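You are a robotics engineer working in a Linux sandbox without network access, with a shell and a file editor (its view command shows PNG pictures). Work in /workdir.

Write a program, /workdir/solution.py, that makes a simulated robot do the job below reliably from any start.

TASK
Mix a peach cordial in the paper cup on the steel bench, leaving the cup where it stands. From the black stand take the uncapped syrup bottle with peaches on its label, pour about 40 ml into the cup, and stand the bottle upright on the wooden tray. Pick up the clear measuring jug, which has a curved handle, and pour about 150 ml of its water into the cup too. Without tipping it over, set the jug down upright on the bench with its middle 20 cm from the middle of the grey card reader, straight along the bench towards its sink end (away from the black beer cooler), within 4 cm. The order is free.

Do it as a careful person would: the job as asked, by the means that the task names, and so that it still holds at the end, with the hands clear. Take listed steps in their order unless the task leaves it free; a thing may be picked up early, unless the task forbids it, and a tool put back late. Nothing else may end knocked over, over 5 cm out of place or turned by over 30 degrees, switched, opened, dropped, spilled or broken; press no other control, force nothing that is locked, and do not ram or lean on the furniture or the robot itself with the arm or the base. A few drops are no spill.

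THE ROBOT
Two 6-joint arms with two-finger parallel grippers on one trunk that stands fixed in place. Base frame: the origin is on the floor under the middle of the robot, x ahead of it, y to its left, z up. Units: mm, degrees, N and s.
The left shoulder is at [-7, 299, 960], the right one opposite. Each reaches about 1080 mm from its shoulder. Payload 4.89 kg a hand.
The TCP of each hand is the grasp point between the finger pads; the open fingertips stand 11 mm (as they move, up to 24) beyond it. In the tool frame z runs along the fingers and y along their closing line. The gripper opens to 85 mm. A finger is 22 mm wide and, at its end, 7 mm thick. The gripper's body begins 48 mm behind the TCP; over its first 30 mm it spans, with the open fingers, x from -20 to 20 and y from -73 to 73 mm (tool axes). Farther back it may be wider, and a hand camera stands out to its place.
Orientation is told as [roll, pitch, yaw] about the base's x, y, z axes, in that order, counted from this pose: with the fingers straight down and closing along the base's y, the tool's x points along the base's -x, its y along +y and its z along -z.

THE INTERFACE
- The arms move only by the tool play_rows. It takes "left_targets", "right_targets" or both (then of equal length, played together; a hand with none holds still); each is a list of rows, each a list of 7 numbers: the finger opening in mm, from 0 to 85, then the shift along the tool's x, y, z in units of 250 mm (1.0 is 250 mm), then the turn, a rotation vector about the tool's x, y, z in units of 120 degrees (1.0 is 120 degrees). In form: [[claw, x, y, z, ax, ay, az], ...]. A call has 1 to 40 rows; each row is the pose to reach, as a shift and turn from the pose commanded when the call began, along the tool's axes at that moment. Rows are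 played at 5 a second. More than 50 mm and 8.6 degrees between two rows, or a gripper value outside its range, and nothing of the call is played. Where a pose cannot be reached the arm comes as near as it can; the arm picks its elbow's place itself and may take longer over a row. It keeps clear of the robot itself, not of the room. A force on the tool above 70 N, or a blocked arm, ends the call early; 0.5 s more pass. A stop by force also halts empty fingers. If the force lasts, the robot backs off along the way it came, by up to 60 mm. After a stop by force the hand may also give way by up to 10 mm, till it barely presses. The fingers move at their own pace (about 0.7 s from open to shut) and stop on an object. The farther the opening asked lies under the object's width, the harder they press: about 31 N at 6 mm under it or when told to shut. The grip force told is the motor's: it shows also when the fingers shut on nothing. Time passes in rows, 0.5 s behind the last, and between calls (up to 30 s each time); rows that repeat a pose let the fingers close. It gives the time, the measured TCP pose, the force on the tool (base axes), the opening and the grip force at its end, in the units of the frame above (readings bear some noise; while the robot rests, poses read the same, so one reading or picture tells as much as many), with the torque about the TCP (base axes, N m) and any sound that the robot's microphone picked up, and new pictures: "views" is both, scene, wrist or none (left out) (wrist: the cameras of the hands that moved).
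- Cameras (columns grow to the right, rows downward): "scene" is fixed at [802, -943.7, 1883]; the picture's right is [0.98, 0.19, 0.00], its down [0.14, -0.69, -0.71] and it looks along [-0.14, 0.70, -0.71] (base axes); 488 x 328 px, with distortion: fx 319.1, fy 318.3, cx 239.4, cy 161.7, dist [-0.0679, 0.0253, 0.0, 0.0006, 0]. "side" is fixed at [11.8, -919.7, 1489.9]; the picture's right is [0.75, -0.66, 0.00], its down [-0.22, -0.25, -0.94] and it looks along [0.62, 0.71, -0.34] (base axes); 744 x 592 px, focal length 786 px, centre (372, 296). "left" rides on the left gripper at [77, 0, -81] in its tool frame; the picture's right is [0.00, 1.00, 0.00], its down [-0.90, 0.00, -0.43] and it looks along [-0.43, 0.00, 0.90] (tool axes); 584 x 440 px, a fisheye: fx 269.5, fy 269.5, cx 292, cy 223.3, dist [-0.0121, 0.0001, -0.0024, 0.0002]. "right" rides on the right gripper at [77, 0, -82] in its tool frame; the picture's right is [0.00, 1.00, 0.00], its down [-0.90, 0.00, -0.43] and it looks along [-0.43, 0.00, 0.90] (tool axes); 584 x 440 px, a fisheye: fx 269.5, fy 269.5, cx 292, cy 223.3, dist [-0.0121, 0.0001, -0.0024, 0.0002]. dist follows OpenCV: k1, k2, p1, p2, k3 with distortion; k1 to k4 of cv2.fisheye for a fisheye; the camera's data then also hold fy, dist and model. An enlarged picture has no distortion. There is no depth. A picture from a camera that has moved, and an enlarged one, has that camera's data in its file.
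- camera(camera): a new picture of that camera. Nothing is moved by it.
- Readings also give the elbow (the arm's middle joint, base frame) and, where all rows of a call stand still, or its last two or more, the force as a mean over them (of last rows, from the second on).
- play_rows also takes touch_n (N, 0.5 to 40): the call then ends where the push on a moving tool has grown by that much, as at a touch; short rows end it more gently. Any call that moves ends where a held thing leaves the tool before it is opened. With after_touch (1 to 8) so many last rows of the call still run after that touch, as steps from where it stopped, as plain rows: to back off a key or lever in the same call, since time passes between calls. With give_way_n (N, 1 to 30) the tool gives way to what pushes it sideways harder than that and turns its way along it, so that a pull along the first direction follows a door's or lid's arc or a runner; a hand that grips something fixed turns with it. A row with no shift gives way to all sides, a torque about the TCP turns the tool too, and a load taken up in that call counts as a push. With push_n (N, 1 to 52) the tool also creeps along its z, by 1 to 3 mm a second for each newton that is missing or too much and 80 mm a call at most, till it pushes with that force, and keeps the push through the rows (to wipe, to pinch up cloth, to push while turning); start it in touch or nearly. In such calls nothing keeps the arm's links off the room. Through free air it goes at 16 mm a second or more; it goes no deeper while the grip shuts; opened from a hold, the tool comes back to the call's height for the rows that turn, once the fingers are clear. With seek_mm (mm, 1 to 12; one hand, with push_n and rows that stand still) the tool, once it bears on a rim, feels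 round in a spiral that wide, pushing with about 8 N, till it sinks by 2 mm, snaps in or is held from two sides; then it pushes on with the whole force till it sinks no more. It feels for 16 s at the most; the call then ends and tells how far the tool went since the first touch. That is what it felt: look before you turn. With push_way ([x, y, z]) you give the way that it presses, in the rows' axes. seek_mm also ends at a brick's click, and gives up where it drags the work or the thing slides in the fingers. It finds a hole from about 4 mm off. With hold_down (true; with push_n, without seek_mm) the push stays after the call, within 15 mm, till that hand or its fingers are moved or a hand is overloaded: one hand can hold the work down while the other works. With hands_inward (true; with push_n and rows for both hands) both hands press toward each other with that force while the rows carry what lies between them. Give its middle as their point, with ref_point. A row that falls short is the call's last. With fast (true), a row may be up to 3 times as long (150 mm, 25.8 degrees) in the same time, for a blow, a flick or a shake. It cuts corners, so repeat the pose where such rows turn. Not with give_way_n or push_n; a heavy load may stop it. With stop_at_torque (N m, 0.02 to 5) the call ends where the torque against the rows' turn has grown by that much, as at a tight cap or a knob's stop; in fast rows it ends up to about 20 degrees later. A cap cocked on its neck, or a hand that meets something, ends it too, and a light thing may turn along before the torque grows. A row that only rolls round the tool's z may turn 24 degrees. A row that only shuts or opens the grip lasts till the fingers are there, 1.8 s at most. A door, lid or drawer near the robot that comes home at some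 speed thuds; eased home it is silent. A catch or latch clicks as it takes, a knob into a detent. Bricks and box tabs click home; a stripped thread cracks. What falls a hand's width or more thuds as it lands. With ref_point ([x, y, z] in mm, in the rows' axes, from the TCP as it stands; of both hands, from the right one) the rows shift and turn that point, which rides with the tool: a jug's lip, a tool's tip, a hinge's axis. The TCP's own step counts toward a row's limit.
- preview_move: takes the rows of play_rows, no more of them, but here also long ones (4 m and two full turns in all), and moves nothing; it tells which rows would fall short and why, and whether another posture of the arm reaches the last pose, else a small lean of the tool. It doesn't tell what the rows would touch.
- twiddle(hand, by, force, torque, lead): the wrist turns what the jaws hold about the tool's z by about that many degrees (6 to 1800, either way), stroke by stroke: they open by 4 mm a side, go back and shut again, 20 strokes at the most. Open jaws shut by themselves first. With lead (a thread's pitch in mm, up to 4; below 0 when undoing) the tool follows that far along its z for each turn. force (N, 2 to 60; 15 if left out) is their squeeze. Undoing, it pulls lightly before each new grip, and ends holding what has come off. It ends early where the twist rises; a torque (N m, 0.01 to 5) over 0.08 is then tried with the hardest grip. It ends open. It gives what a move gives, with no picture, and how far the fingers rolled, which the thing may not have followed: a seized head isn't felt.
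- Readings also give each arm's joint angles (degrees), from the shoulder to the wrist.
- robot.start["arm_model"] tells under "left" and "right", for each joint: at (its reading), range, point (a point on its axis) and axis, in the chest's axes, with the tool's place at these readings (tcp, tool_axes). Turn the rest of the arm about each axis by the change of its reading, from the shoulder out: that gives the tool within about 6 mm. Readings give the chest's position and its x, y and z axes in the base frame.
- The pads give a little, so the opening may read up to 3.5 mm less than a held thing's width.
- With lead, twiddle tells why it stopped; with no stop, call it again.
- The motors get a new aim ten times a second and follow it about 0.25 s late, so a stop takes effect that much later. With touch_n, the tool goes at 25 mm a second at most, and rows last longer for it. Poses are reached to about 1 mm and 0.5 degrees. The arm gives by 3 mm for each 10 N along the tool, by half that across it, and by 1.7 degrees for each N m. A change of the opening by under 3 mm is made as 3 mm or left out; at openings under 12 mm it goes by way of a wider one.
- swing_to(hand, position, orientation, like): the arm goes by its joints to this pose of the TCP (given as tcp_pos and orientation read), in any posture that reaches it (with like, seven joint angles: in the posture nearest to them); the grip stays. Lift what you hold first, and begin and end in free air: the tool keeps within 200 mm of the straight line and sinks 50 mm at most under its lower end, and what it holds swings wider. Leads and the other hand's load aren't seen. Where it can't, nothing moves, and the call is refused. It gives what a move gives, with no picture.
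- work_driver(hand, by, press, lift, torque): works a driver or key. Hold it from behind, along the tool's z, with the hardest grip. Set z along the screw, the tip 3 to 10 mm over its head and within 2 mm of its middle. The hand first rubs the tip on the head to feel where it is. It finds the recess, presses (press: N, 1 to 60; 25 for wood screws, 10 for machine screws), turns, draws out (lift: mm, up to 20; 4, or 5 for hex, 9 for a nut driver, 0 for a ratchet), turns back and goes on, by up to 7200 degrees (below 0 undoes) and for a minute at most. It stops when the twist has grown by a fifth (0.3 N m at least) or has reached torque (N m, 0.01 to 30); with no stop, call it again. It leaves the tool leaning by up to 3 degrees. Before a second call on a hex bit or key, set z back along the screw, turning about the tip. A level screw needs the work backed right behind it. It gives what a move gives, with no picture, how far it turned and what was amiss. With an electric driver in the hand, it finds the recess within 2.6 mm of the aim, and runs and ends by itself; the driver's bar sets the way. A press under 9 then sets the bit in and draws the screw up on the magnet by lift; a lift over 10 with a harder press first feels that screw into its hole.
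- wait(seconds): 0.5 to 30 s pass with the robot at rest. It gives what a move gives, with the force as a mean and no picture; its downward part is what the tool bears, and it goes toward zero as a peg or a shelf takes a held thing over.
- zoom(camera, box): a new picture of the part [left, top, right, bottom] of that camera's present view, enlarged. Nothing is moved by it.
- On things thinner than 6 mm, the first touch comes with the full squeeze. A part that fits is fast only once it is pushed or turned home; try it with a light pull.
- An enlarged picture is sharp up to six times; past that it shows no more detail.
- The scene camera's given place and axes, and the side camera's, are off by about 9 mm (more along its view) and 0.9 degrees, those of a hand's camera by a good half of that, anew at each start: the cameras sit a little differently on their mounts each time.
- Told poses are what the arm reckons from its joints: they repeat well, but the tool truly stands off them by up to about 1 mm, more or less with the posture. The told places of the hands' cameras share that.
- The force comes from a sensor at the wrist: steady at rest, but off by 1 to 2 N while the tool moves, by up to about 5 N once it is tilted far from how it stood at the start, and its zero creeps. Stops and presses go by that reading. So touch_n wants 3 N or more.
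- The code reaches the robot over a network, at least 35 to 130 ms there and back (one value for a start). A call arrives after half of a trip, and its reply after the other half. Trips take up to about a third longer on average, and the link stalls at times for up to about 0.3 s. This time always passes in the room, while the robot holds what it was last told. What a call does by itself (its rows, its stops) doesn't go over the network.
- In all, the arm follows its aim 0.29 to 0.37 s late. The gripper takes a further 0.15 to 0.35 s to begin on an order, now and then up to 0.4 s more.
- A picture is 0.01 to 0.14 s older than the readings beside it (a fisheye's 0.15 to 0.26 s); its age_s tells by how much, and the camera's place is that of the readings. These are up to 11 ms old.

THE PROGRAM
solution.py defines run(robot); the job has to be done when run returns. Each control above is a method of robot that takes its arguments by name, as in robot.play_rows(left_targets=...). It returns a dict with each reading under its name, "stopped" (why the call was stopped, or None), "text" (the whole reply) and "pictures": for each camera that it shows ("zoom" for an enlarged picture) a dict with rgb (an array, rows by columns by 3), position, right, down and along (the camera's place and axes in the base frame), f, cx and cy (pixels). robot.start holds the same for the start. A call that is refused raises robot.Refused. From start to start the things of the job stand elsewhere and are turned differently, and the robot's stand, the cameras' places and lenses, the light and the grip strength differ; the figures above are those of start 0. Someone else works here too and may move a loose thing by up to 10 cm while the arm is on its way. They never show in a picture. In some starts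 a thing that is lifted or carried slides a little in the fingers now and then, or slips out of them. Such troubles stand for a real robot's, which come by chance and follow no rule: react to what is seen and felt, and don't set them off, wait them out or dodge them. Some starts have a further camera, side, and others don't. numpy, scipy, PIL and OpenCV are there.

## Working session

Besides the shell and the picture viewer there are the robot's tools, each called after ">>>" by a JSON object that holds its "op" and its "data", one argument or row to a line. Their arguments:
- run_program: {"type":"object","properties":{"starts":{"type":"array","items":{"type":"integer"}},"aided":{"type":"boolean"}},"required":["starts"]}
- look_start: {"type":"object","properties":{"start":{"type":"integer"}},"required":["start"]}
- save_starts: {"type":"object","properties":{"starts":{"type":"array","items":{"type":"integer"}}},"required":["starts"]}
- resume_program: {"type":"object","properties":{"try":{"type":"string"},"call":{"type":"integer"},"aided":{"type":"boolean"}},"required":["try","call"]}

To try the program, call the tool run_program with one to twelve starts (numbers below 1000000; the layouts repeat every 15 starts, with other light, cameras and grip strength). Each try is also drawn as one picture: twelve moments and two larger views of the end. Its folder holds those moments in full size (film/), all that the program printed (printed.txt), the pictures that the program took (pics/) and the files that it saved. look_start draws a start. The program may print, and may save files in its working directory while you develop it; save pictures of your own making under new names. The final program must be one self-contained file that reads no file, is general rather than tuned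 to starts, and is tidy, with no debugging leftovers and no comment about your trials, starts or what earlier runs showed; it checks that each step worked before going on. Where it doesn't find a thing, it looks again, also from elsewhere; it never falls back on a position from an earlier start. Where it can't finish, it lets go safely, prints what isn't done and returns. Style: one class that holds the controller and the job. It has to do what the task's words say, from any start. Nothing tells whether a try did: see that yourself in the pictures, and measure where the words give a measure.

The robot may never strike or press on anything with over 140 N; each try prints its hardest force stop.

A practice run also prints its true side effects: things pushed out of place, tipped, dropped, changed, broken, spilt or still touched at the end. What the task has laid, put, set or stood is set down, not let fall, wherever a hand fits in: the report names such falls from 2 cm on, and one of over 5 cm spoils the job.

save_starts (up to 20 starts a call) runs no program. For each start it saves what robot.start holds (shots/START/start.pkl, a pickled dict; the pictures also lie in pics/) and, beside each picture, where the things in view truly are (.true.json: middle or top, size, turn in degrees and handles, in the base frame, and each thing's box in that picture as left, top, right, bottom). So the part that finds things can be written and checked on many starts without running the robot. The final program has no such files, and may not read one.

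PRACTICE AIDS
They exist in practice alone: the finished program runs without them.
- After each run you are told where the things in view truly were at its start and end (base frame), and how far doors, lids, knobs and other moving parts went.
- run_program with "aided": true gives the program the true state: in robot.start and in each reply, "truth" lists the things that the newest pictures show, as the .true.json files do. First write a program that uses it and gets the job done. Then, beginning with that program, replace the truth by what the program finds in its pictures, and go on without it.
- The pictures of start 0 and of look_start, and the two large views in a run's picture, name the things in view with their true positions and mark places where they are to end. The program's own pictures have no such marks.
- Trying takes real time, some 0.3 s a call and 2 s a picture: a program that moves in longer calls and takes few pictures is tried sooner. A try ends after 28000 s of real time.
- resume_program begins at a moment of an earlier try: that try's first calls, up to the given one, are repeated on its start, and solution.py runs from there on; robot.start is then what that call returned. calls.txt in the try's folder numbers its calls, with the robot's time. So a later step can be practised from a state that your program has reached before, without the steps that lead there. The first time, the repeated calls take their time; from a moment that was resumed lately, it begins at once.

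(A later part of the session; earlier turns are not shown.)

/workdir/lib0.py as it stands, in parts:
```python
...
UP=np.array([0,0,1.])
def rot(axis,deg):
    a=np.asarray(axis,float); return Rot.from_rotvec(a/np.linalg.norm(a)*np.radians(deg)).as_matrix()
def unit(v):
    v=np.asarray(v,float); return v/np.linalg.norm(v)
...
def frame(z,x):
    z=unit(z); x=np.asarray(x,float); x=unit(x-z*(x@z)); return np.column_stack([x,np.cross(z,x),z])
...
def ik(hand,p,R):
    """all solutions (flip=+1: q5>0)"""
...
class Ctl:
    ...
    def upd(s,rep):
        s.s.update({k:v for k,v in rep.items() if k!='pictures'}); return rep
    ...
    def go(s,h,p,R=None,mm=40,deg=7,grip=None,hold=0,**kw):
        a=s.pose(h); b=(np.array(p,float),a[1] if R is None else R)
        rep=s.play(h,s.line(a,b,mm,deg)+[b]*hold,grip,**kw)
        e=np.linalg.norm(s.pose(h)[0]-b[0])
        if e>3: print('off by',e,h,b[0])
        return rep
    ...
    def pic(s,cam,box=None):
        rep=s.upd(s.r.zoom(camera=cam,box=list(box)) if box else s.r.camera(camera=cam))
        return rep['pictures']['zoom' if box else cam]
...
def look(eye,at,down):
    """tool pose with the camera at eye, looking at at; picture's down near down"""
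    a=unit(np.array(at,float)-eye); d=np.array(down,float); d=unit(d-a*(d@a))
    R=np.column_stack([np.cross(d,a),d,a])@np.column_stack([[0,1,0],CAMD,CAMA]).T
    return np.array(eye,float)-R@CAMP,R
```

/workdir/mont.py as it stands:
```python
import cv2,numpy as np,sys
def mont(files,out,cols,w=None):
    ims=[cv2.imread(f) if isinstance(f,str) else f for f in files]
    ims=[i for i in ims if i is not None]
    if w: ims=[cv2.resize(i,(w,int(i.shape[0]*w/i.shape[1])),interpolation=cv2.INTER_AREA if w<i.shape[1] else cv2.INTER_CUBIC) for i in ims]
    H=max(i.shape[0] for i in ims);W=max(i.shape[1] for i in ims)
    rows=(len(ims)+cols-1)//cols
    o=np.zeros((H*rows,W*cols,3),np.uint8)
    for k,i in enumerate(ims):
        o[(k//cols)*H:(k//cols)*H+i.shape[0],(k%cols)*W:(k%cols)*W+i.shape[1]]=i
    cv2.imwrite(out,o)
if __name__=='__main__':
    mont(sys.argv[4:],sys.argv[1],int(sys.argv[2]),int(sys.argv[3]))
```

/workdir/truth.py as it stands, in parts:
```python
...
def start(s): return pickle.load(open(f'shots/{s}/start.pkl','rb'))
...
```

>>> {"op": "run_program", "data": {
  "starts": [0],
  "aided": true
}}

```text
start 0: the program ran to its end; ended at 35 s after 31 calls; force stops 0; side effects: none; picture: runs/003_start0/film.png
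truly, at the start (base frame, mm): peach syrup bottle middle [766.0, 381.0, 1058.0], turned -48.0 degrees; paper cup middle [699.0, 121.0, 956.0], turned 103.0 degrees; serving tray top [960.0, -475.0, 909.0], turned -90.0 degrees; measuring jug middle [590.0, -212.0, 972.0], turned 4.0 degrees; steel work bench top [770.0, -510.0, 900.0], turned -90.0 degrees
truly, at the end (base frame, mm): peach syrup bottle middle [766.0, 381.0, 1058.0], turned -48.0 degrees; paper cup middle [699.0, 121.0, 956.0], turned 103.0 degrees; serving tray top [960.0, -475.0, 909.0], turned -90.0 degrees; measuring jug middle [590.0, -212.0, 972.0], turned 4.0 degrees; steel work bench top [770.0, -510.0, 900.0], turned -90.0 degrees; side plate middle [550.0, -670.0, 910.0], turned -90.0 degrees; card reader cancel key middle [624.0, -71.0, 925.0], slid to -0.0 (shut 0.0, open 2.0); card reader zero key middle [624.0, -88.0, 925.0], slid to -0.0 (shut 0.0, open 2.0)
truly, parts that move: card reader seven key slides from 0 (shut) to 2 (open) mm: -0 at the start, -0 to -0 on the way, -0 at the end; card reader four key slides from 0 (shut) to 2 (open) mm: -0 at the start, -0 to -0 on the way, -0 at the end; card reader one key slides from 0 (shut) to 2 (open) mm: -0 at the start, -0 to -0 on the way, -0 at the end; chilled water tap handle turns from 0 (shut) to 48 (open) degrees: 0 at the start, 0 to 0 on the way, 0 at the end; water stop cock turns from -90 (shut) to 0 (open) degrees: 0 at the start, 0 to 0 on the way, 0 at the end; water flow lever turns from 0 (shut) to 90 (open) degrees: 80 at the start, 80 to 80 on the way, 80 at the end; card reader cancel key slides from 0 (shut) to 2 (open) mm: -0 at the start, -0 to -0 on the way, -0 at the end; card reader zero key slides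 from 0 (shut) to 2 (open) mm: -0 at the start, -0 to -0 on the way, -0 at the end
left [ 533.34  174.11 1161.49] {1: array([ 32.95,   1.19, 104.93, 125.22, 139.9 ,  65.64])}
left [ 718.03   89.52 1145.85] {1: array([ 30.58,  54.26,  17.47,  44.6 , 139.57, 123.95])}
left [ 559.89  178.5  1444.89] {1: array([ 28.56,  11.02,  45.78,  72.53, 131.65,  67.04])}
left [ 486.29   37.24 1434.46] {1: array([ 23.44, -13.39,  92.33, 142.91,  78.65,  -5.49]), -1: array([ 23.44,   9.71,  40.76, -65.55, -78.65, 174.51])}
left [ 534.11  -49.29 1160.63] {1: array([ 26.48,   9.87,  85.05, 114.14,  72.04, -41.49]), -1: array([ 26.48,  41.98,  27.88, 269.08, -72.04, 138.51])}
right [ 590.   -408.07 1076.53] {1: array([ -32.02,   10.28,   93.39,   71.41,   49.52, -134.19]), -1: array([-32.02,  36.61,  71.58, 255.93, -49.52,  45.81])}
right [ 624.46 -212.   1223.3 ] {1: array([ 6.25, 35.78, 26.91, 37.35, 87.32,  5.64])}
right [ 394.06 -198.69 1347.66] {1: array([ -24.02,  -14.47,   84.62,   15.74,   32.49, -148.88]), -1: array([-24.02,  -1.44,  97.72, 221.87, -32.49,  31.12])}
right [ 509.3  -519.87 1315.13] {1: array([-44.72, -32.07, 113.2 , 130.16,  62.65, -21.75]), -1: array([-44.72,  -9.27,  76.44, -63.81, -62.65, 158.25])}
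```

```bash
cd /workdir; ls runs/003_start0/pics/*.png | xargs -n1 basename | tr '\n' ' '; python3 - <<'E'
from mont import *
import glob
f=sorted(glob.glob('runs/003_start0/pics/*zoom.png'))
mont([cv2.imread(x)[::-1,::-1] for x in f],'v/a.png',4)
E
```

```text
000_left.png 000_right.png 000_scene.png 000_side.png 004_left.png 005_zoom.png 006_zoom.png 008_left.png 009_zoom.png 010_zoom.png 012_left.png 013_zoom.png 016_left.png 017_zoom.png 019_left.png 020_zoom.png 024_right.png 025_zoom.png 028_right.png 029_zoom.png 031_right.png 032_zoom.png 035_right.png 036_zoom.png 
```

View /workdir/v/a.png

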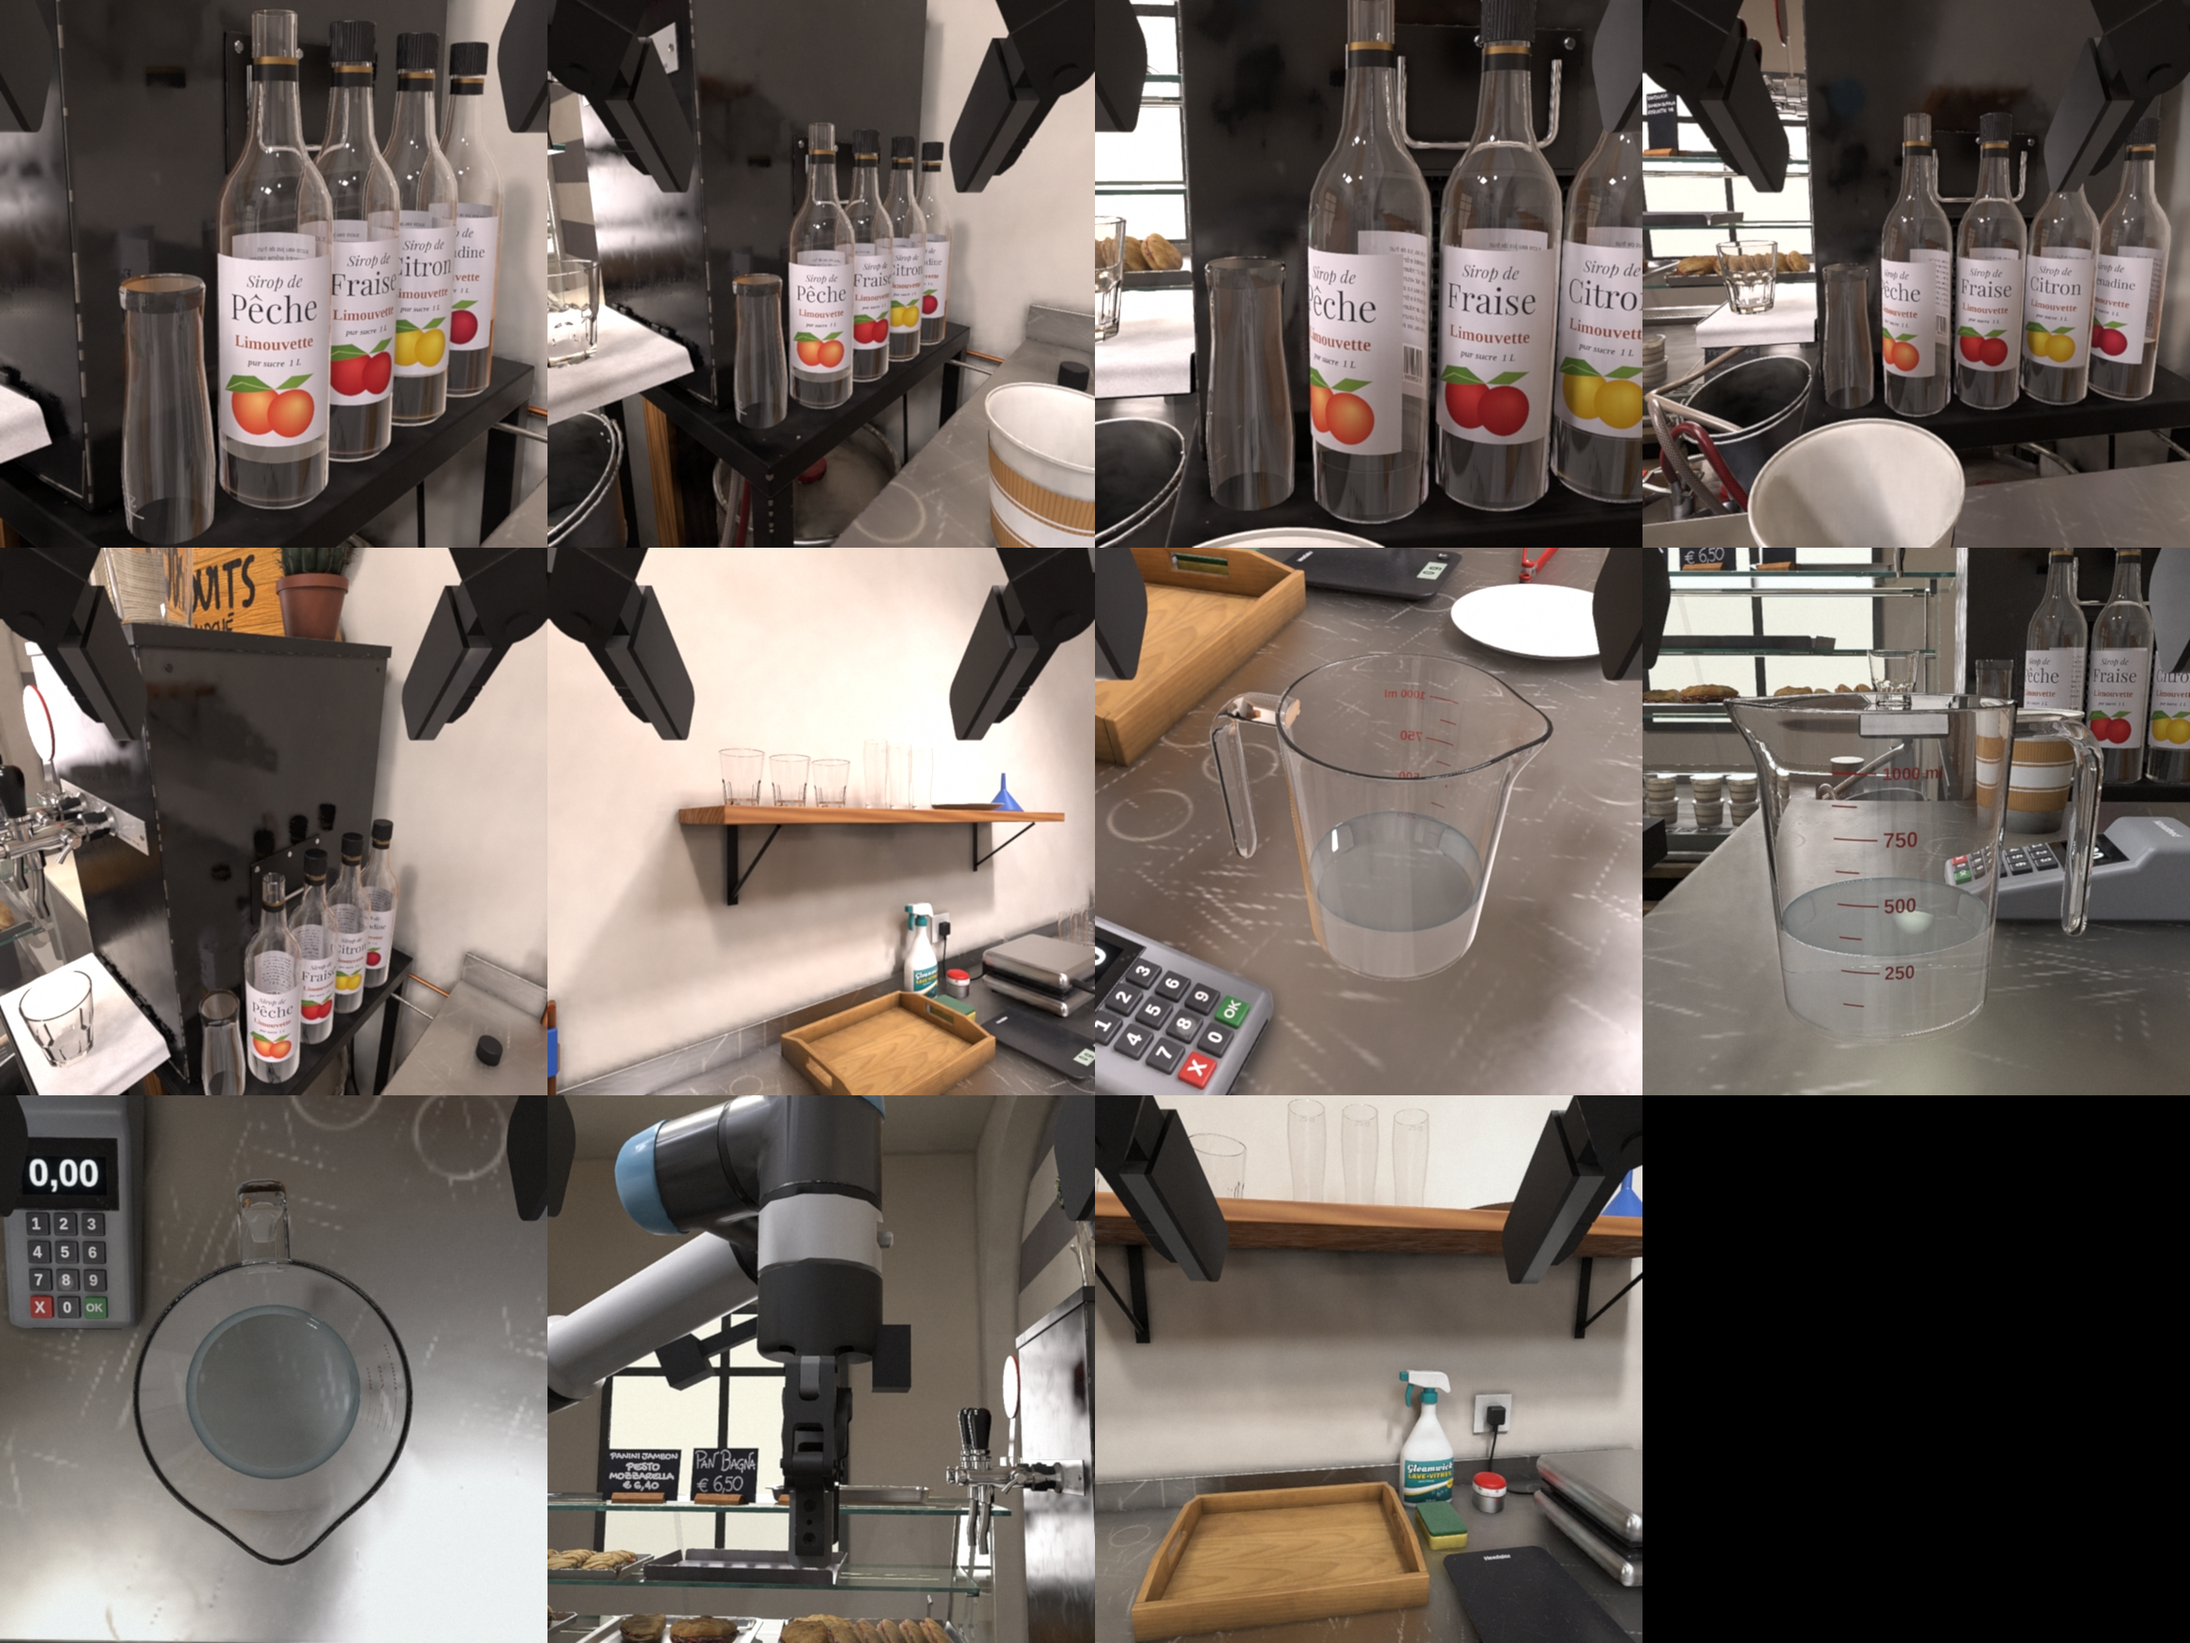

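```bash
cd /workdir; cat > geo.py <<'E'
import json,glob,cv2,numpy as np
np.set_printoptions(precision=1,suppress=True,linewidth=200)
def load(f):
    c=json.load(open(f[:-4]+'.json'))
    for k in('position','right','down','along','dist'):
        if k in c: c[k]=np.array(c[k],float)
    c['rgb']=cv2.imread(f)[:,:,::-1].copy(); return c
def ray(c,u,v):
    x=(u-c['cx'])/c['f'];y=(v-c['cy'])/c.get('fy',c['f'])
    if c.get('model')=='fisheye':
        r=np.hypot(x,y);t=r;k=c['dist']
        for _ in range(8): t=r/(1+k[0]*t**2+k[1]*t**4+k[2]*t**6+k[3]*t**8)
        s=np.tan(t)/max(r,1e-9); x*=s;y*=s
    elif c.get('model')=='radial':
        x,y=cv2.undistortPoints(np.array([[[x,y]]]),np.eye(3),c['dist'])[0,0]
    d=c['right']*x+c['down']*y+c['along']; return c['position'],d/np.linalg.norm(d)
def tri(*rs):
    A=sum(np.eye(3)-np.outer(d,d) for o,d in rs); b=sum((np.eye(3)-np.outer(d,d))@o for o,d in rs)
    p=np.linalg.solve(A,b); return p,round(max(np.linalg.norm(np.cross(p-o,d)) for o,d in rs),1)
def plane(r,ax,val):
    o,d=r; return o+d*(val-o[ax])/d[ax]
def axis_rz(r,xy):
    o,d=r; t=((np.array(xy)-o[:2])@d[:2])/(d[:2]@d[:2]); p=o+t*d
    e=p[:2]-xy; return round(float(e[0]*d[1]-e[1]*d[0])/np.linalg.norm(d[:2]),1),round(p[2]-900,1)
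E
python3 - <<'E'
from geo import *
C=[load(f) for f in sorted(glob.glob('runs/003_start0/pics/*zoom.png'))]
def R(X,Y):
    X*=2336/2212;Y*=2336/2212
    return ray(C[int(X//584)+4*int(Y//584)],583-X%584,583-Y%584)
print('bottle top',tri(R(277,13),R(1937,117),R(277,886)))
print('2nd cap top',tri(R(356,24),R(2016,116),R(319,860)))
print('3rd',tri(R(421,35),R(354,843),R(912,140)))
print('cooler front edge x', tri(R(1838,190),R(700,190)), plane(R(1838,190),0,650))
print('cooler corner bottom',tri(R(91,516),R(188,1092),R(735,412)))
print('cooler top L', plane(R(130,633),1,450),'R',plane(R(395,655),1,450))
print('cooler handle',tri(R(1962,203),R(255,152)),tri(R(1570,147),R(350,150)))
print('stand corner',plane(R(777,476),2,900),plane(R(978,328),2,900))
print('shelf corner', tri(R(733,814),ray(load('shots/0/pics/000_side.png'),458,67)),tri(R(733,832),ray(load('shots/0/pics/000_side.png'),458,84)))
print('bracket bottom',tri(R(741,913),R(1155,1355)),tri(R(986,879),R(1595,1351)))
print('spray top',tri(R(930,914),R(1440,1386)))
print('tray corners',tri(R(790,1043),R(1188,1510)),tri(R(1003,1048),R(1440,1590)))
print('towel corner',plane(R(167,1064),2,960),plane(R(97,963),2,972))
print('bottle profile')
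b=np.array([766,381.])
for n,pts in dict(top=[(255,15),(300,15)],band=[(254,58),(302,58),(255,82),(302,82)],neck=[(254,110),(301,110),(249,145),(306,145),(236,165),(321,165),(222,195),(334,195)],label=[(220,258),(333,258),(223,440),(331,440)]).items():
    print(n,[axis_rz(R(*p),b) for p in pts])
print('jug side')
for n,p in dict(spout=(1742,708),rimback=(2037,710),spoutlow=(1778,775),bottomL=(1803,1020),bottomR=(2005,1020),htop=(2060,718),hunder=(2060,746),hcorner=(2122,740),hin=(2098,780),hout=(2121,780),hend=(2097,944),hin2=(2087,925),hout2=(2110,925),waterL=(1795,928),waterR=(2008,930)).items():
    print(n,plane(R(*p),1,-212))
print('jug top')
for n,p in dict(spout=(282,1580),L=(135,1405),Rr=(416,1405),back=(268,1272)).items(): print(n,plane(R(*p),2,1045))
for n,p in dict(a=(241,1200),b=(290,1200),c=(265,1191)).items(): print(n,plane(R(*p),2,1030))
print('gripper')
for n,p in dict(tip=(820,1570),camL=(663,1365),camB=(690,1402),box1=(919,1338),box2=(919,1403),bodyL=(766,1350),bodyR=(885,1350),ringL=(768,1220),w3top=(800,1110),capL=(622,1190)).items(): print(n,plane(R(*p),1,92)-[377,92,1253.7])
E
```

```text
bottle top (array([ 769.8,  384. , 1221.9]), np.float64(2.2))
2nd cap top (array([ 854.6,  386.8, 1226.2]), np.float64(2.5))
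3rd (array([ 944.4,  386.5, 1225.7]), np.float64(4.0))
cooler front edge x (array([ 661.1,  461.6, 1153.3]), np.float64(1.3)) [ 650.   593.7 1158.3]
cooler corner bottom (array([668.5, 451.1, 906.8]), np.float64(10.4))
cooler top L [ 656.3  450.  1491.7] R [1121.   450.  1495.1]
cooler handle (array([ 806.7,  436.2, 1136.9]), np.float64(0.5)) (array([ 901.3,  420.1, 1137.4]), np.float64(0.1))
stand corner [645.6 336.4 900. ] [1162.2  349.5  900. ]
shelf corner (array([ 896.2, -101.5, 1420.7]), np.float64(2.5)) (array([ 897.3, -101.9, 1396.4]), np.float64(2.4))
bracket bottom (array([1146.4, -218.5, 1230.2]), np.float64(2.1)) (array([ 1151.3, -1106.8,  1226.9]), np.float64(7.5))
spray top (array([1080.4, -729.3, 1171.4]), np.float64(4.4))
tray corners (array([1054.4, -281.2,  979.8]), np.float64(6.6)) (array([ 828.6, -650.4,  951.9]), np.float64(4.8))
towel corner [646.8 475.5 960. ] [658.7 736.3 972. ]
bottle profile
top [(np.float64(-11.7), np.float64(319.4)), (np.float64(15.1), np.float64(319.4))]
band [(np.float64(-12.5), np.float64(294.9)), (np.float64(16.5), np.float64(294.9)), (np.float64(-12.0), np.float64(281.0)), (np.float64(16.6), np.float64(280.9))]
neck [(np.float64(-12.7), np.float64(264.4)), (np.float64(16.1), np.float64(264.4)), (np.float64(-15.9), np.float64(243.4)), (np.float64(19.3), np.float64(243.4)), (np.float64(-24.1), np.float64(231.2)), (np.float64(28.7), np.float64(231.2)), (np.float64(-33.1), np.float64(212.8)), (np.float64(37.1), np.float64(212.8))]
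label [(np.float64(-35.0), np.float64(172.8)), (np.float64(37.1), np.float64(172.8)), (np.float64(-35.2), np.float64(48.1)), (np.float64(37.9), np.float64(48.3))]
jug side
spout [ 503.9 -212.  1047.5]
rimback [ 636.6 -212.  1046.5]
spoutlow [ 518.3 -212.  1017. ]
bottomL [ 523.6 -212.   891.4]
bottomR [ 626.  -212.   891.3]
htop [ 647.1 -212.  1042.9]
hunder [ 647.7 -212.  1030.3]
hcorner [ 675.8 -212.  1033. ]
hin [ 666.  -212.  1014.5]
hout [ 676.6 -212.  1014.5]
hend [ 670.3 -212.   932.8]
hin2 [ 664.8 -212.   942.8]
hout2 [ 676.  -212.   942.8]
waterL [ 522.2 -212.   941.4]
waterR [ 626.3 -212.   940.2]
jug top
spout [ 506.5 -214.8 1045. ]
L [ 580.4 -152.1 1045. ]
Rr [ 580.9 -271.5 1045. ]
back [ 637.2 -208.2 1045. ]
a [ 671.9 -195.9 1030. ]
b [ 672.  -217.8 1030. ]
c [ 676.  -206.6 1030. ]
gripper
tip [-2.9  0.  -8.4]
camL [-97.2   0.  110.2]
camB [-80.2   0.   87.9]
box1 [ 55.4   0.  124.9]
box2 [54.7  0.  86.4]
bodyL [-35.2   0.  118.7]
bodyR [ 35.4   0.  117.9]
ringL [-35.   -0.  199.4]
w3top [-15.7   0.  270.5]
capL [-126.7    0.   220.9]
```

```bash
cd /workdir; cat > solution.py <<'E'
import sys
sys.path.insert(0,'/workdir')
from lib0 import *
def run(robot):
    c=Ctl(robot)
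    def rd(tag,h='right',t=2):
        r=c.upd(robot.wait(seconds=t)); print(tag,r['clock'],r[h+'_mean force'],r[h+'_ft_torque'],r[h+'_grip_width'],r[h+'_grasp_force'],r[h+'_tcp_pos'],r[h+'_orientation'],[ (t['centre'],t['tilt']) for t in r['truth'] if 'jug' in t['name']])
    def view(h,eye,at,down,boxes=()):
        p,R=look(np.array(eye,float),at,down); print(h,p,ik(h,p,R))
        c.go(h,p,R)
    T={t['name']:t for t in robot.start['truth']}
    j=T['measuring jug']; d=np.array([np.cos(np.radians(j['yaw'])),np.sin(np.radians(j['yaw'])),0])
    ax=np.array(j['centre'])-13.5*d; ax[2]=900
    R=frame(-UP,-d); g=ax+d*90+UP*112
    view('left',[560,150,1130],[600,-212,1030],(0,0,1))
    c.go('right',g+UP*100,R,grip=50)
    rd('above'); c.pic('right')
    c.go('right',g,R,mm=20)
    rd('at'); c.pic('right')
    c.go('right',g,R,grip=0,hold=6)
    rd('shut');c.pic('left',(192,123,392,323))
    c.go('right',g+UP*10,R,mm=5)
    rd('10'); 
    c.go('right',g+UP*40,R,mm=10)
    rd('40');c.pic('left',(192,123,392,323))
    for i in range(6): rd('hold',t=5)
    c.pic('left',(192,123,392,323))
    c.pic('right')
    p=g+UP*100
    n=np.cross(UP,-d)
    for a in (0,15,30,45,30,0):
        c.go('right',p,rot(n,a)@R,mm=20,deg=3); rd('tilt %d'%a);c.pic('left',(192,123,392,323))
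E
```

```text
(no output)
```

>>> {"op": "run_program", "data": {
  "starts": [0],
  "aided": true
}}

```text
start 0: the program ran to its end; ended at 87 s after 41 calls; force stops 0; side effects: jug tipped; spilled 302 ml or g; jug is still touched; something was spilt; picture: runs/004_start0/film.png
truly, at the start (base frame, mm): peach syrup bottle middle [766.0, 381.0, 1058.0], turned -48.0 degrees; paper cup middle [699.0, 121.0, 956.0], turned 103.0 degrees; serving tray top [960.0, -475.0, 909.0], turned -90.0 degrees; measuring jug middle [590.0, -212.0, 972.0], turned 4.0 degrees; steel work bench top [770.0, -510.0, 900.0], turned -90.0 degrees
truly, at the end (base frame, mm): peach syrup bottle middle [766.0, 381.0, 1058.0], turned -48.0 degrees; paper cup middle [699.0, 121.0, 956.0], turned 103.0 degrees; serving tray top [960.0, -475.0, 909.0], turned -90.0 degrees; measuring jug middle [654.0, -207.0, 1008.0], turned 3.0 degrees; steel work bench top [770.0, -510.0, 900.0], turned -90.0 degrees; card reader three key middle [673.0, -104.0, 934.0], slid to -0.0 (shut 0.0, open 2.0); card reader six key middle [657.0, -104.0, 931.0], slid to -0.0 (shut 0.0, open 2.0); card reader nine key middle [641.0, -104.0, 928.0], slid to -0.0 (shut 0.0, open 2.0); card reader two key middle [673.0, -88.0, 934.0], slid to -0.0 (shut 0.0, open 2.0); card reader five key middle [657.0, -88.0, 931.0], slid to -0.0 (shut 0.0, open 2.0); card reader enter key middle [624.0, -104.0, 925.0], slid to -0.0 (shut 0.0, open 2.0); card reader eight key middle [641.0, -88.0, 928.0], slid to -0.0 (shut 0.0, open 2.0); card reader one key middle [673.0, -71.0, 934.0], slid to -0.0 (shut 0.0, open 2.0); card reader zero key middle [624.0, -88.0, 925.0], slid to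 -0.0 (shut 0.0, open 2.0); card reader four key middle [657.0, -71.0, 931.0], slid to -0.0 (shut 0.0, open 2.0); card reader middle [698.0, -88.0, 926.0], turned -90.0 degrees
truly, parts that move: card reader seven key slides from 0 (shut) to 2 (open) mm: -0 at the start, -0 to -0 on the way, -0 at the end; card reader four key slides from 0 (shut) to 2 (open) mm: -0 at the start, -0 to -0 on the way, -0 at the end; card reader one key slides from 0 (shut) to 2 (open) mm: -0 at the start, -0 to -0 on the way, -0 at the end; top drawer slides from 0 (shut) to 475 (open) mm: 0 at the start, 0 to 0 on the way, 0 at the end; card reader three key slides from 0 (shut) to 2 (open) mm: -0 at the start, -0 to -0 on the way, -0 at the end; card reader six key slides from 0 (shut) to 2 (open) mm: -0 at the start, -0 to -0 on the way, -0 at the end; card reader nine key slides from 0 (shut) to 2 (open) mm: -0 at the start, -0 to -0 on the way, -0 at the end; card reader two key slides from 0 (shut) to 2 (open) mm: -0 at the start, -0 to -0 on the way, -0 at the end
left [ 572.3    38.67 1134.98] {1: array([  7.43,   5.81, 101.42, 122.6 ,  42.69, -69.5 ])}
above 8.8 [0.54, 0.08, -0.39] [0.02, 0.08, 0.01] 50.3 0.1 [666.0, -206.3, 1112.1] [0.2, -0.1, 3.8] [([590.0, -212.0, 972.0], 0)]
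at 13.3 [0.24, 0.47, -0.5] [-0.05, 0.04, 0.01] 50.0 0.1 [666.7, -207.4, 1011.7] [-0.2, 0.1, 4.2] [([590.0, -212.0, 972.0], 0)]
shut 18.1 [1.11, 0.0, 1.08] [0.13, 0.13, 0.02] 21.9 30.9 [666.6, -206.7, 1012.8] [-0.2, 0.1, 3.9] [([590.0, -212.0, 973.0], 0)]
10 21.8 [-0.75, 0.4, -2.82] [-0.06, -0.09, 0.0] 21.9 30.9 [666.2, -206.8, 1021.0] [0.3, -0.1, 3.9] [([591.0, -212.0, 976.0], 3)]
40 25.8 [0.59, 0.25, -3.92] [-0.12, -0.17, 0.03] 21.9 31.5 [666.2, -206.7, 1052.4] [-0.2, -0.1, 4.3] [([599.0, -212.0, 988.0], 18)]
hold 31.5 [0.58, 0.22, -3.73] [-0.08, -0.11, 0.04] 21.9 30.9 [666.2, -206.7, 1052.4] [-0.2, -0.1, 4.3] [([599.0, -212.0, 988.0], 18)]
hold 37.0 [0.54, 0.19, -3.65] [-0.12, -0.1, 0.03] 21.9 31.1 [666.2, -206.7, 1052.4] [-0.2, -0.1, 4.3] [([599.0, -212.0, 988.0], 18)]
hold 42.6 [0.44, 0.18, -3.56] [-0.13, -0.08, 0.03] 21.9 30.9 [666.1, -206.7, 1052.4] [-0.2, 0.0, 4.3] [([599.0, -212.0, 988.0], 18)]
hold 48.1 [0.4, 0.19, -3.48] [-0.11, -0.08, 0.03] 21.9 30.4 [666.1, -206.7, 1052.4] [-0.2, 0.0, 4.3] [([599.0, -212.0, 988.0], 18)]
hold 53.7 [-0.05, 0.27, -4.04] [-0.12, -0.05, 0.02] 21.9 30.6 [666.2, -206.8, 1052.7] [-0.2, 0.0, 4.3] [([599.0, -212.0, 988.0], 18)]
hold 59.2 [-0.12, 0.29, -3.97] [-0.12, -0.05, 0.01] 21.9 31.5 [666.2, -206.8, 1052.7] [-0.2, 0.0, 4.3] [([599.0, -212.0, 988.0], 18)]
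tilt 0 63.2 [0.17, 1.28, -3.49] [-0.15, -0.01, -0.01] 21.9 31.5 [666.3, -206.9, 1112.4] [-0.1, -0.1, 3.8] [([654.0, -207.0, 1009.0], 66)]
tilt 15 67.5 [-0.17, 0.33, -3.15] [-0.01, -0.06, 0.0] 21.9 30.7 [665.9, -206.1, 1112.5] [0.3, -14.7, 4.2] [([680.0, -204.0, 1009.0], 80)]
tilt 30 72.1 [-0.51, -0.51, -2.54] [0.04, -0.08, 0.06] 21.9 30.7 [666.4, -206.4, 1111.8] [-0.2, -29.9, 4.0] [([707.0, -203.0, 1016.0], 96)]
tilt 45 76.6 [0.14, 0.4, -3.59] [-0.08, -0.12, -0.03] 21.9 30.9 [665.8, -206.9, 1111.9] [-0.2, -45.1, 4.1] [([730.0, -202.0, 1030.0], 111)]
tilt 30 81.3 [0.66, 0.15, -2.32] [-0.07, 0.08, 0.0] 21.9 30.9 [666.5, -206.7, 1112.3] [0.2, -30.1, 3.7] [([708.0, -203.0, 1017.0], 96)]
tilt 0 86.8 [-0.15, 0.48, -2.72] [-0.07, -0.01, 0.0] 21.9 31.4 [666.7, -206.9, 1112.0] [0.1, 0.1, 4.1] [([654.0, -207.0, 1008.0], 66)]
```

```bash
cd /workdir; cat > pics.py <<'E'
import sys,glob,cv2
from mont import mont
def show(run,pat='*',flip=False,cols=4,w=None,sel=None,out='v/a.png'):
    f=sorted(glob.glob(f'runs/{run}*/pics/{pat}.png'))
    if sel is not None: f=f[sel] if isinstance(sel,slice) else [f[i] for i in sel]
    ims=[]
    for x in f:
        im=cv2.imread(x)
        if flip: im=im[::-1,::-1].copy()
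        cv2.putText(im,x.split('/')[-1][:-4],(5,20),0,0.6,(0,255,0),2); ims.append(im)
    mont(ims,out,cols,w)
E
python3 - <<'E'
from pics import *
show('004','0[0-2][0-9]_[rz]*',w=480,sel=slice(1,9))
E
```

```text
(no output)
```

View /workdir/v/a.png

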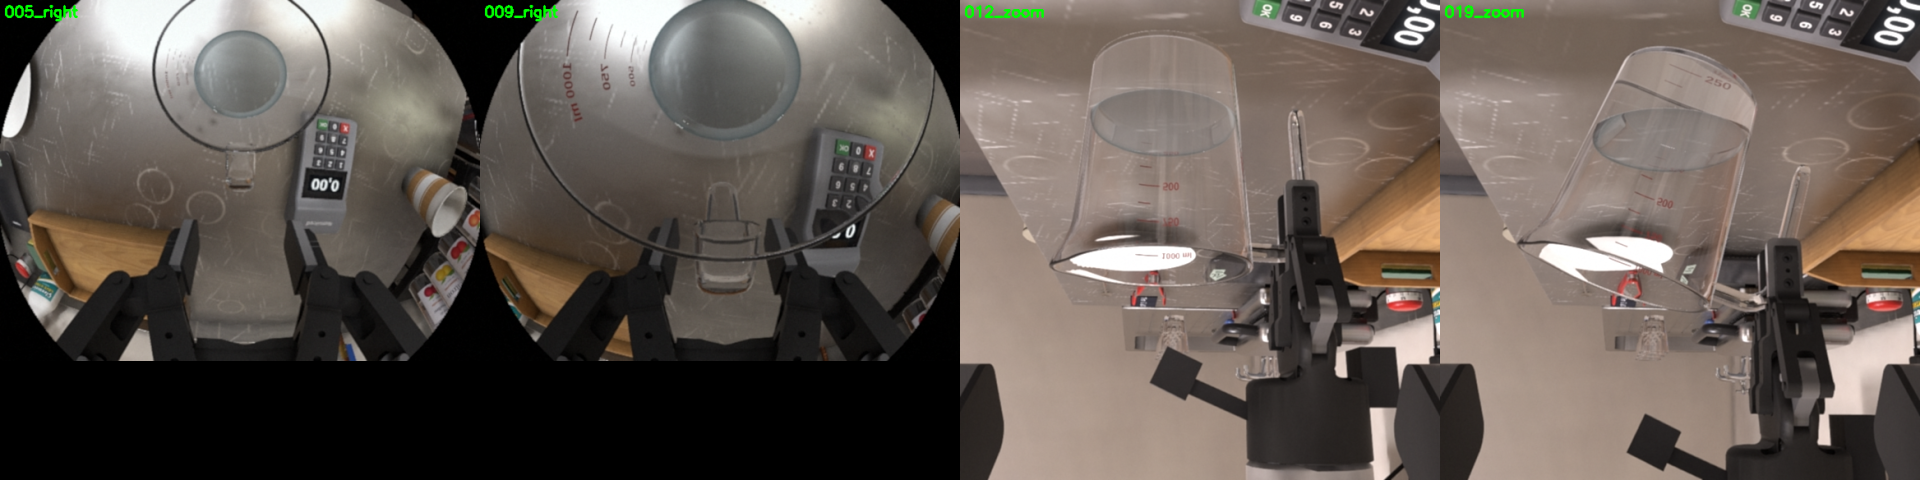

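```bash
cd /workdir; cat > solution.py <<'E'
import sys
sys.path.insert(0,'/workdir')
from lib0 import *
def run(robot):
    c=Ctl(robot)
    def rd(tag,h='right',t=2):
        r=c.upd(robot.wait(seconds=t)); print(tag,r['clock'],r[h+'_mean force'],r[h+'_ft_torque'],r[h+'_grip_width'],r[h+'_grasp_force'],r[h+'_tcp_pos'],r[h+'_orientation'],[ (t['centre'],t['tilt'],t['yaw']) for t in r['truth'] if 'jug' in t['name']])
    def view(h,eye,at,down,boxes=()):
        p,R=look(np.array(eye,float),at,down); print(h,p,ik(h,p,R))
        c.go(h,p,R)
    T={t['name']:t for t in robot.start['truth']}
    j=T['measuring jug']; d=np.array([np.cos(np.radians(j['yaw'])),np.sin(np.radians(j['yaw'])),0])
    ax=np.array(j['centre'])-13.5*d; ax[2]=900
    r=rot(UP,-32)@d
    zt=unit(-UP-0.06*r); R=frame(zt,np.cross(UP,r)*-1); g=ax+r*58+UP*133
    print(ik('right',g,R))
    view('left',[560,150,1130],[600,-212,1030],(0,0,1))
    c.go('right',g-zt*100,R,grip=40)
    rd('above'); c.pic('right')
    c.go('right',g,R,mm=20)
    rd('at'); c.pic('right')
    c.go('right',g,R,grip=0,hold=6)
    rd('shut');c.pic('left',(192,123,392,323))
    c.go('right',g+UP*10,R,mm=5)
    rd('10'); 
    c.go('right',g+UP*40,R,mm=10)
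    rd('40');c.pic('left',(192,123,392,323))
    for i in range(2): rd('hold',t=5)
    c.pic('right')
    p=g+UP*100
    n=np.cross(UP,-d)
    for a in (0,15,30,45,55,30,0):
        c.go('right',p,rot(n,a)@R,mm=20,deg=3); rd('tilt %d'%a);c.pic('left',(192,123,392,323))
        if a==55: 
            c.pic('right'); rd('hold',t=20)
E
```

```text
(no output)
```

>>> {"op": "run_program", "data": {
  "starts": [0],
  "aided": true
}}

```text
start 0: the program ran to its end; ended at 90 s after 41 calls; force stops 0; side effects: jug is still touched; picture: runs/005_start0/film.png
truly, at the start (base frame, mm): peach syrup bottle middle [766.0, 381.0, 1058.0], turned -48.0 degrees; paper cup middle [699.0, 121.0, 956.0], turned 103.0 degrees; serving tray top [960.0, -475.0, 909.0], turned -90.0 degrees; measuring jug middle [590.0, -212.0, 972.0], turned 4.0 degrees; steel work bench top [770.0, -510.0, 900.0], turned -90.0 degrees
truly, at the end (base frame, mm): peach syrup bottle middle [766.0, 381.0, 1058.0], turned -48.0 degrees; paper cup middle [699.0, 121.0, 956.0], turned 103.0 degrees; serving tray top [960.0, -475.0, 909.0], turned -90.0 degrees; measuring jug middle [592.0, -215.0, 1072.0], turned 4.0 degrees; steel work bench top [770.0, -510.0, 900.0], turned -90.0 degrees; card reader three key middle [673.0, -104.0, 934.0], slid to -0.0 (shut 0.0, open 2.0); card reader six key middle [657.0, -104.0, 931.0], slid to -0.0 (shut 0.0, open 2.0); card reader seven key middle [641.0, -71.0, 928.0], slid to -0.0 (shut 0.0, open 2.0); card reader nine key middle [641.0, -104.0, 928.0], slid to -0.0 (shut 0.0, open 2.0); card reader four key middle [657.0, -71.0, 931.0], slid to -0.0 (shut 0.0, open 2.0); card reader enter key middle [624.0,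 -104.0, 925.0], slid to -0.0 (shut 0.0, open 2.0); card reader one key middle [673.0, -71.0, 934.0], slid to -0.0 (shut 0.0, open 2.0); card reader zero key middle [624.0, -88.0, 925.0], slid to -0.0 (shut 0.0, open 2.0); card reader eight key middle [641.0, -88.0, 928.0], slid to -0.0 (shut 0.0, open 2.0); card reader two key middle [673.0, -88.0, 934.0], slid to -0.0 (shut 0.0, open 2.0); card reader five key middle [657.0, -88.0, 931.0], slid to -0.0 (shut 0.0, open 2.0)
truly, parts that move: card reader seven key slides from 0 (shut) to 2 (open) mm: -0 at the start, -0 to -0 on the way, -0 at the end; card reader four key slides from 0 (shut) to 2 (open) mm: -0 at the start, -0 to -0 on the way, -0 at the end; card reader one key slides from 0 (shut) to 2 (open) mm: -0 at the start, -0 to -0 on the way, -0 at the end; top drawer slides from 0 (shut) to 475 (open) mm: 0 at the start, 0 to 0 on the way, 0 at the end; card reader three key slides from 0 (shut) to 2 (open) mm: -0 at the start, -0 to -0 on the way, -0 at the end; card reader six key slides from 0 (shut) to 2 (open) mm: -0 at the start, -0 to -0 on the way, -0 at the end; card reader five key slides from 0 (shut) to 2 (open) mm: -0 at the start, -0 to -0 on the way, -0 at the end; card reader two key slides from 0 (shut) to 2 (open) mm: -0 at the start, -0 to -0 on the way, -0 at the end
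{1: array([  3.82,  14.94,  88.47, 100.5 ,  88.19, -58.23]), -1: array([  3.82,  44.66,  44.3 , 266.04, -88.19, 121.77])}
left [ 572.3    38.67 1134.98] {1: array([  7.43,   5.81, 101.42, 122.6 ,  42.69, -69.5 ])}
above 8.7 [0.52, 0.36, -0.51] [-0.05, 0.08, 0.01] 40.0 0.0 [632.9, -243.2, 1132.8] [3.3, -0.1, 62.1] [([590.0, -212.0, 972.0], 0, 4.0)]
at 13.0 [0.79, 0.84, 0.11] [-0.14, 0.13, 0.02] 40.0 0.2 [627.9, -240.0, 1033.4] [3.3, -0.1, 62.1] [([590.0, -212.0, 972.0], 0, 4.0)]
shut 17.8 [0.58, -0.61, 0.11] [-0.07, 0.1, 0.09] 4.1 27.7 [627.7, -240.4, 1032.5] [3.7, 0.2, 61.7] [([592.0, -213.0, 973.0], 0, 3.0)]
10 21.8 [-0.56, 0.67, -5.44] [-0.23, -0.23, 0.0] 4.1 28.5 [627.8, -240.2, 1043.3] [3.2, -0.1, 62.0] [([593.0, -213.0, 982.0], 1, 3.0)]
40 25.6 [0.16, 0.59, -5.16] [-0.22, -0.2, 0.01] 4.1 27.8 [627.5, -240.5, 1073.0] [3.5, 0.2, 62.0] [([593.0, -213.0, 1012.0], 1, 3.0)]
hold 31.2 [0.16, 0.58, -5.14] [-0.2, -0.13, 0.01] 4.1 27.8 [627.5, -240.5, 1073.0] [3.5, 0.2, 62.0] [([593.0, -213.0, 1012.0], 1, 3.0)]
hold 36.8 [0.2, 0.57, -5.15] [-0.18, -0.17, 0.01] 4.1 28.0 [627.5, -240.5, 1073.0] [3.5, 0.2, 62.0] [([593.0, -213.0, 1012.0], 1, 3.0)]
tilt 0 40.9 [0.19, 0.09, -5.15] [-0.11, -0.16, 0.0] 4.1 28.7 [628.1, -239.7, 1133.0] [3.4, -0.1, 62.1] [([593.0, -212.0, 1072.0], 1, 3.0)]
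tilt 15 45.3 [-0.5, -0.23, -6.05] [-0.09, -0.2, 0.02] 4.1 28.3 [627.2, -240.1, 1132.8] [-9.2, -7.7, 62.9] [([609.0, -212.0, 1066.0], 16, 3.0)]
tilt 30 49.8 [0.47, 0.95, -5.22] [-0.26, -0.02, -0.03] 4.1 27.4 [628.0, -240.8, 1133.7] [-22.4, -15.4, 65.5] [([627.0, -211.0, 1065.0], 31, 3.0)]
tilt 45 54.3 [0.53, -0.18, -6.28] [-0.16, -0.09, 0.02] 4.1 28.0 [627.7, -239.2, 1132.7] [-37.0, -21.9, 70.1] [([645.0, -209.0, 1066.0], 45, 3.0)]
tilt 55 58.5 [0.21, 0.55, -6.73] [-0.22, -0.15, -0.04] 4.1 28.0 [627.9, -240.4, 1132.7] [-47.0, -25.8, 74.2] [([655.0, -210.0, 1070.0], 54, 3.0)]
hold 79.2 [0.26, 0.54, -6.68] [-0.2, -0.11, -0.01] 4.1 27.9 [627.9, -240.4, 1132.7] [-47.0, -25.8, 74.2] [([655.0, -210.0, 1070.0], 54, 3.0)]
tilt 30 84.2 [0.21, -0.37, -6.03] [-0.09, -0.11, 0.04] 4.1 28.0 [627.9, -240.7, 1133.7] [-23.0, -15.6, 65.7] [([627.0, -213.0, 1064.0], 30, 4.0)]
tilt 0 89.9 [-0.08, -0.22, -4.4] [-0.08, -0.19, 0.02] 4.1 27.5 [628.2, -240.3, 1132.5] [3.4, 0.0, 62.2] [([592.0, -215.0, 1072.0], 3, 4.0)]
```

```bash
cd /workdir; python3 - <<'E'
from pics import *
show('005','0[0-9][0-9]_[rz]*',w=480,sel=[1,2,3,4,5,9,10,11])
E
```

```text
(no output)
```

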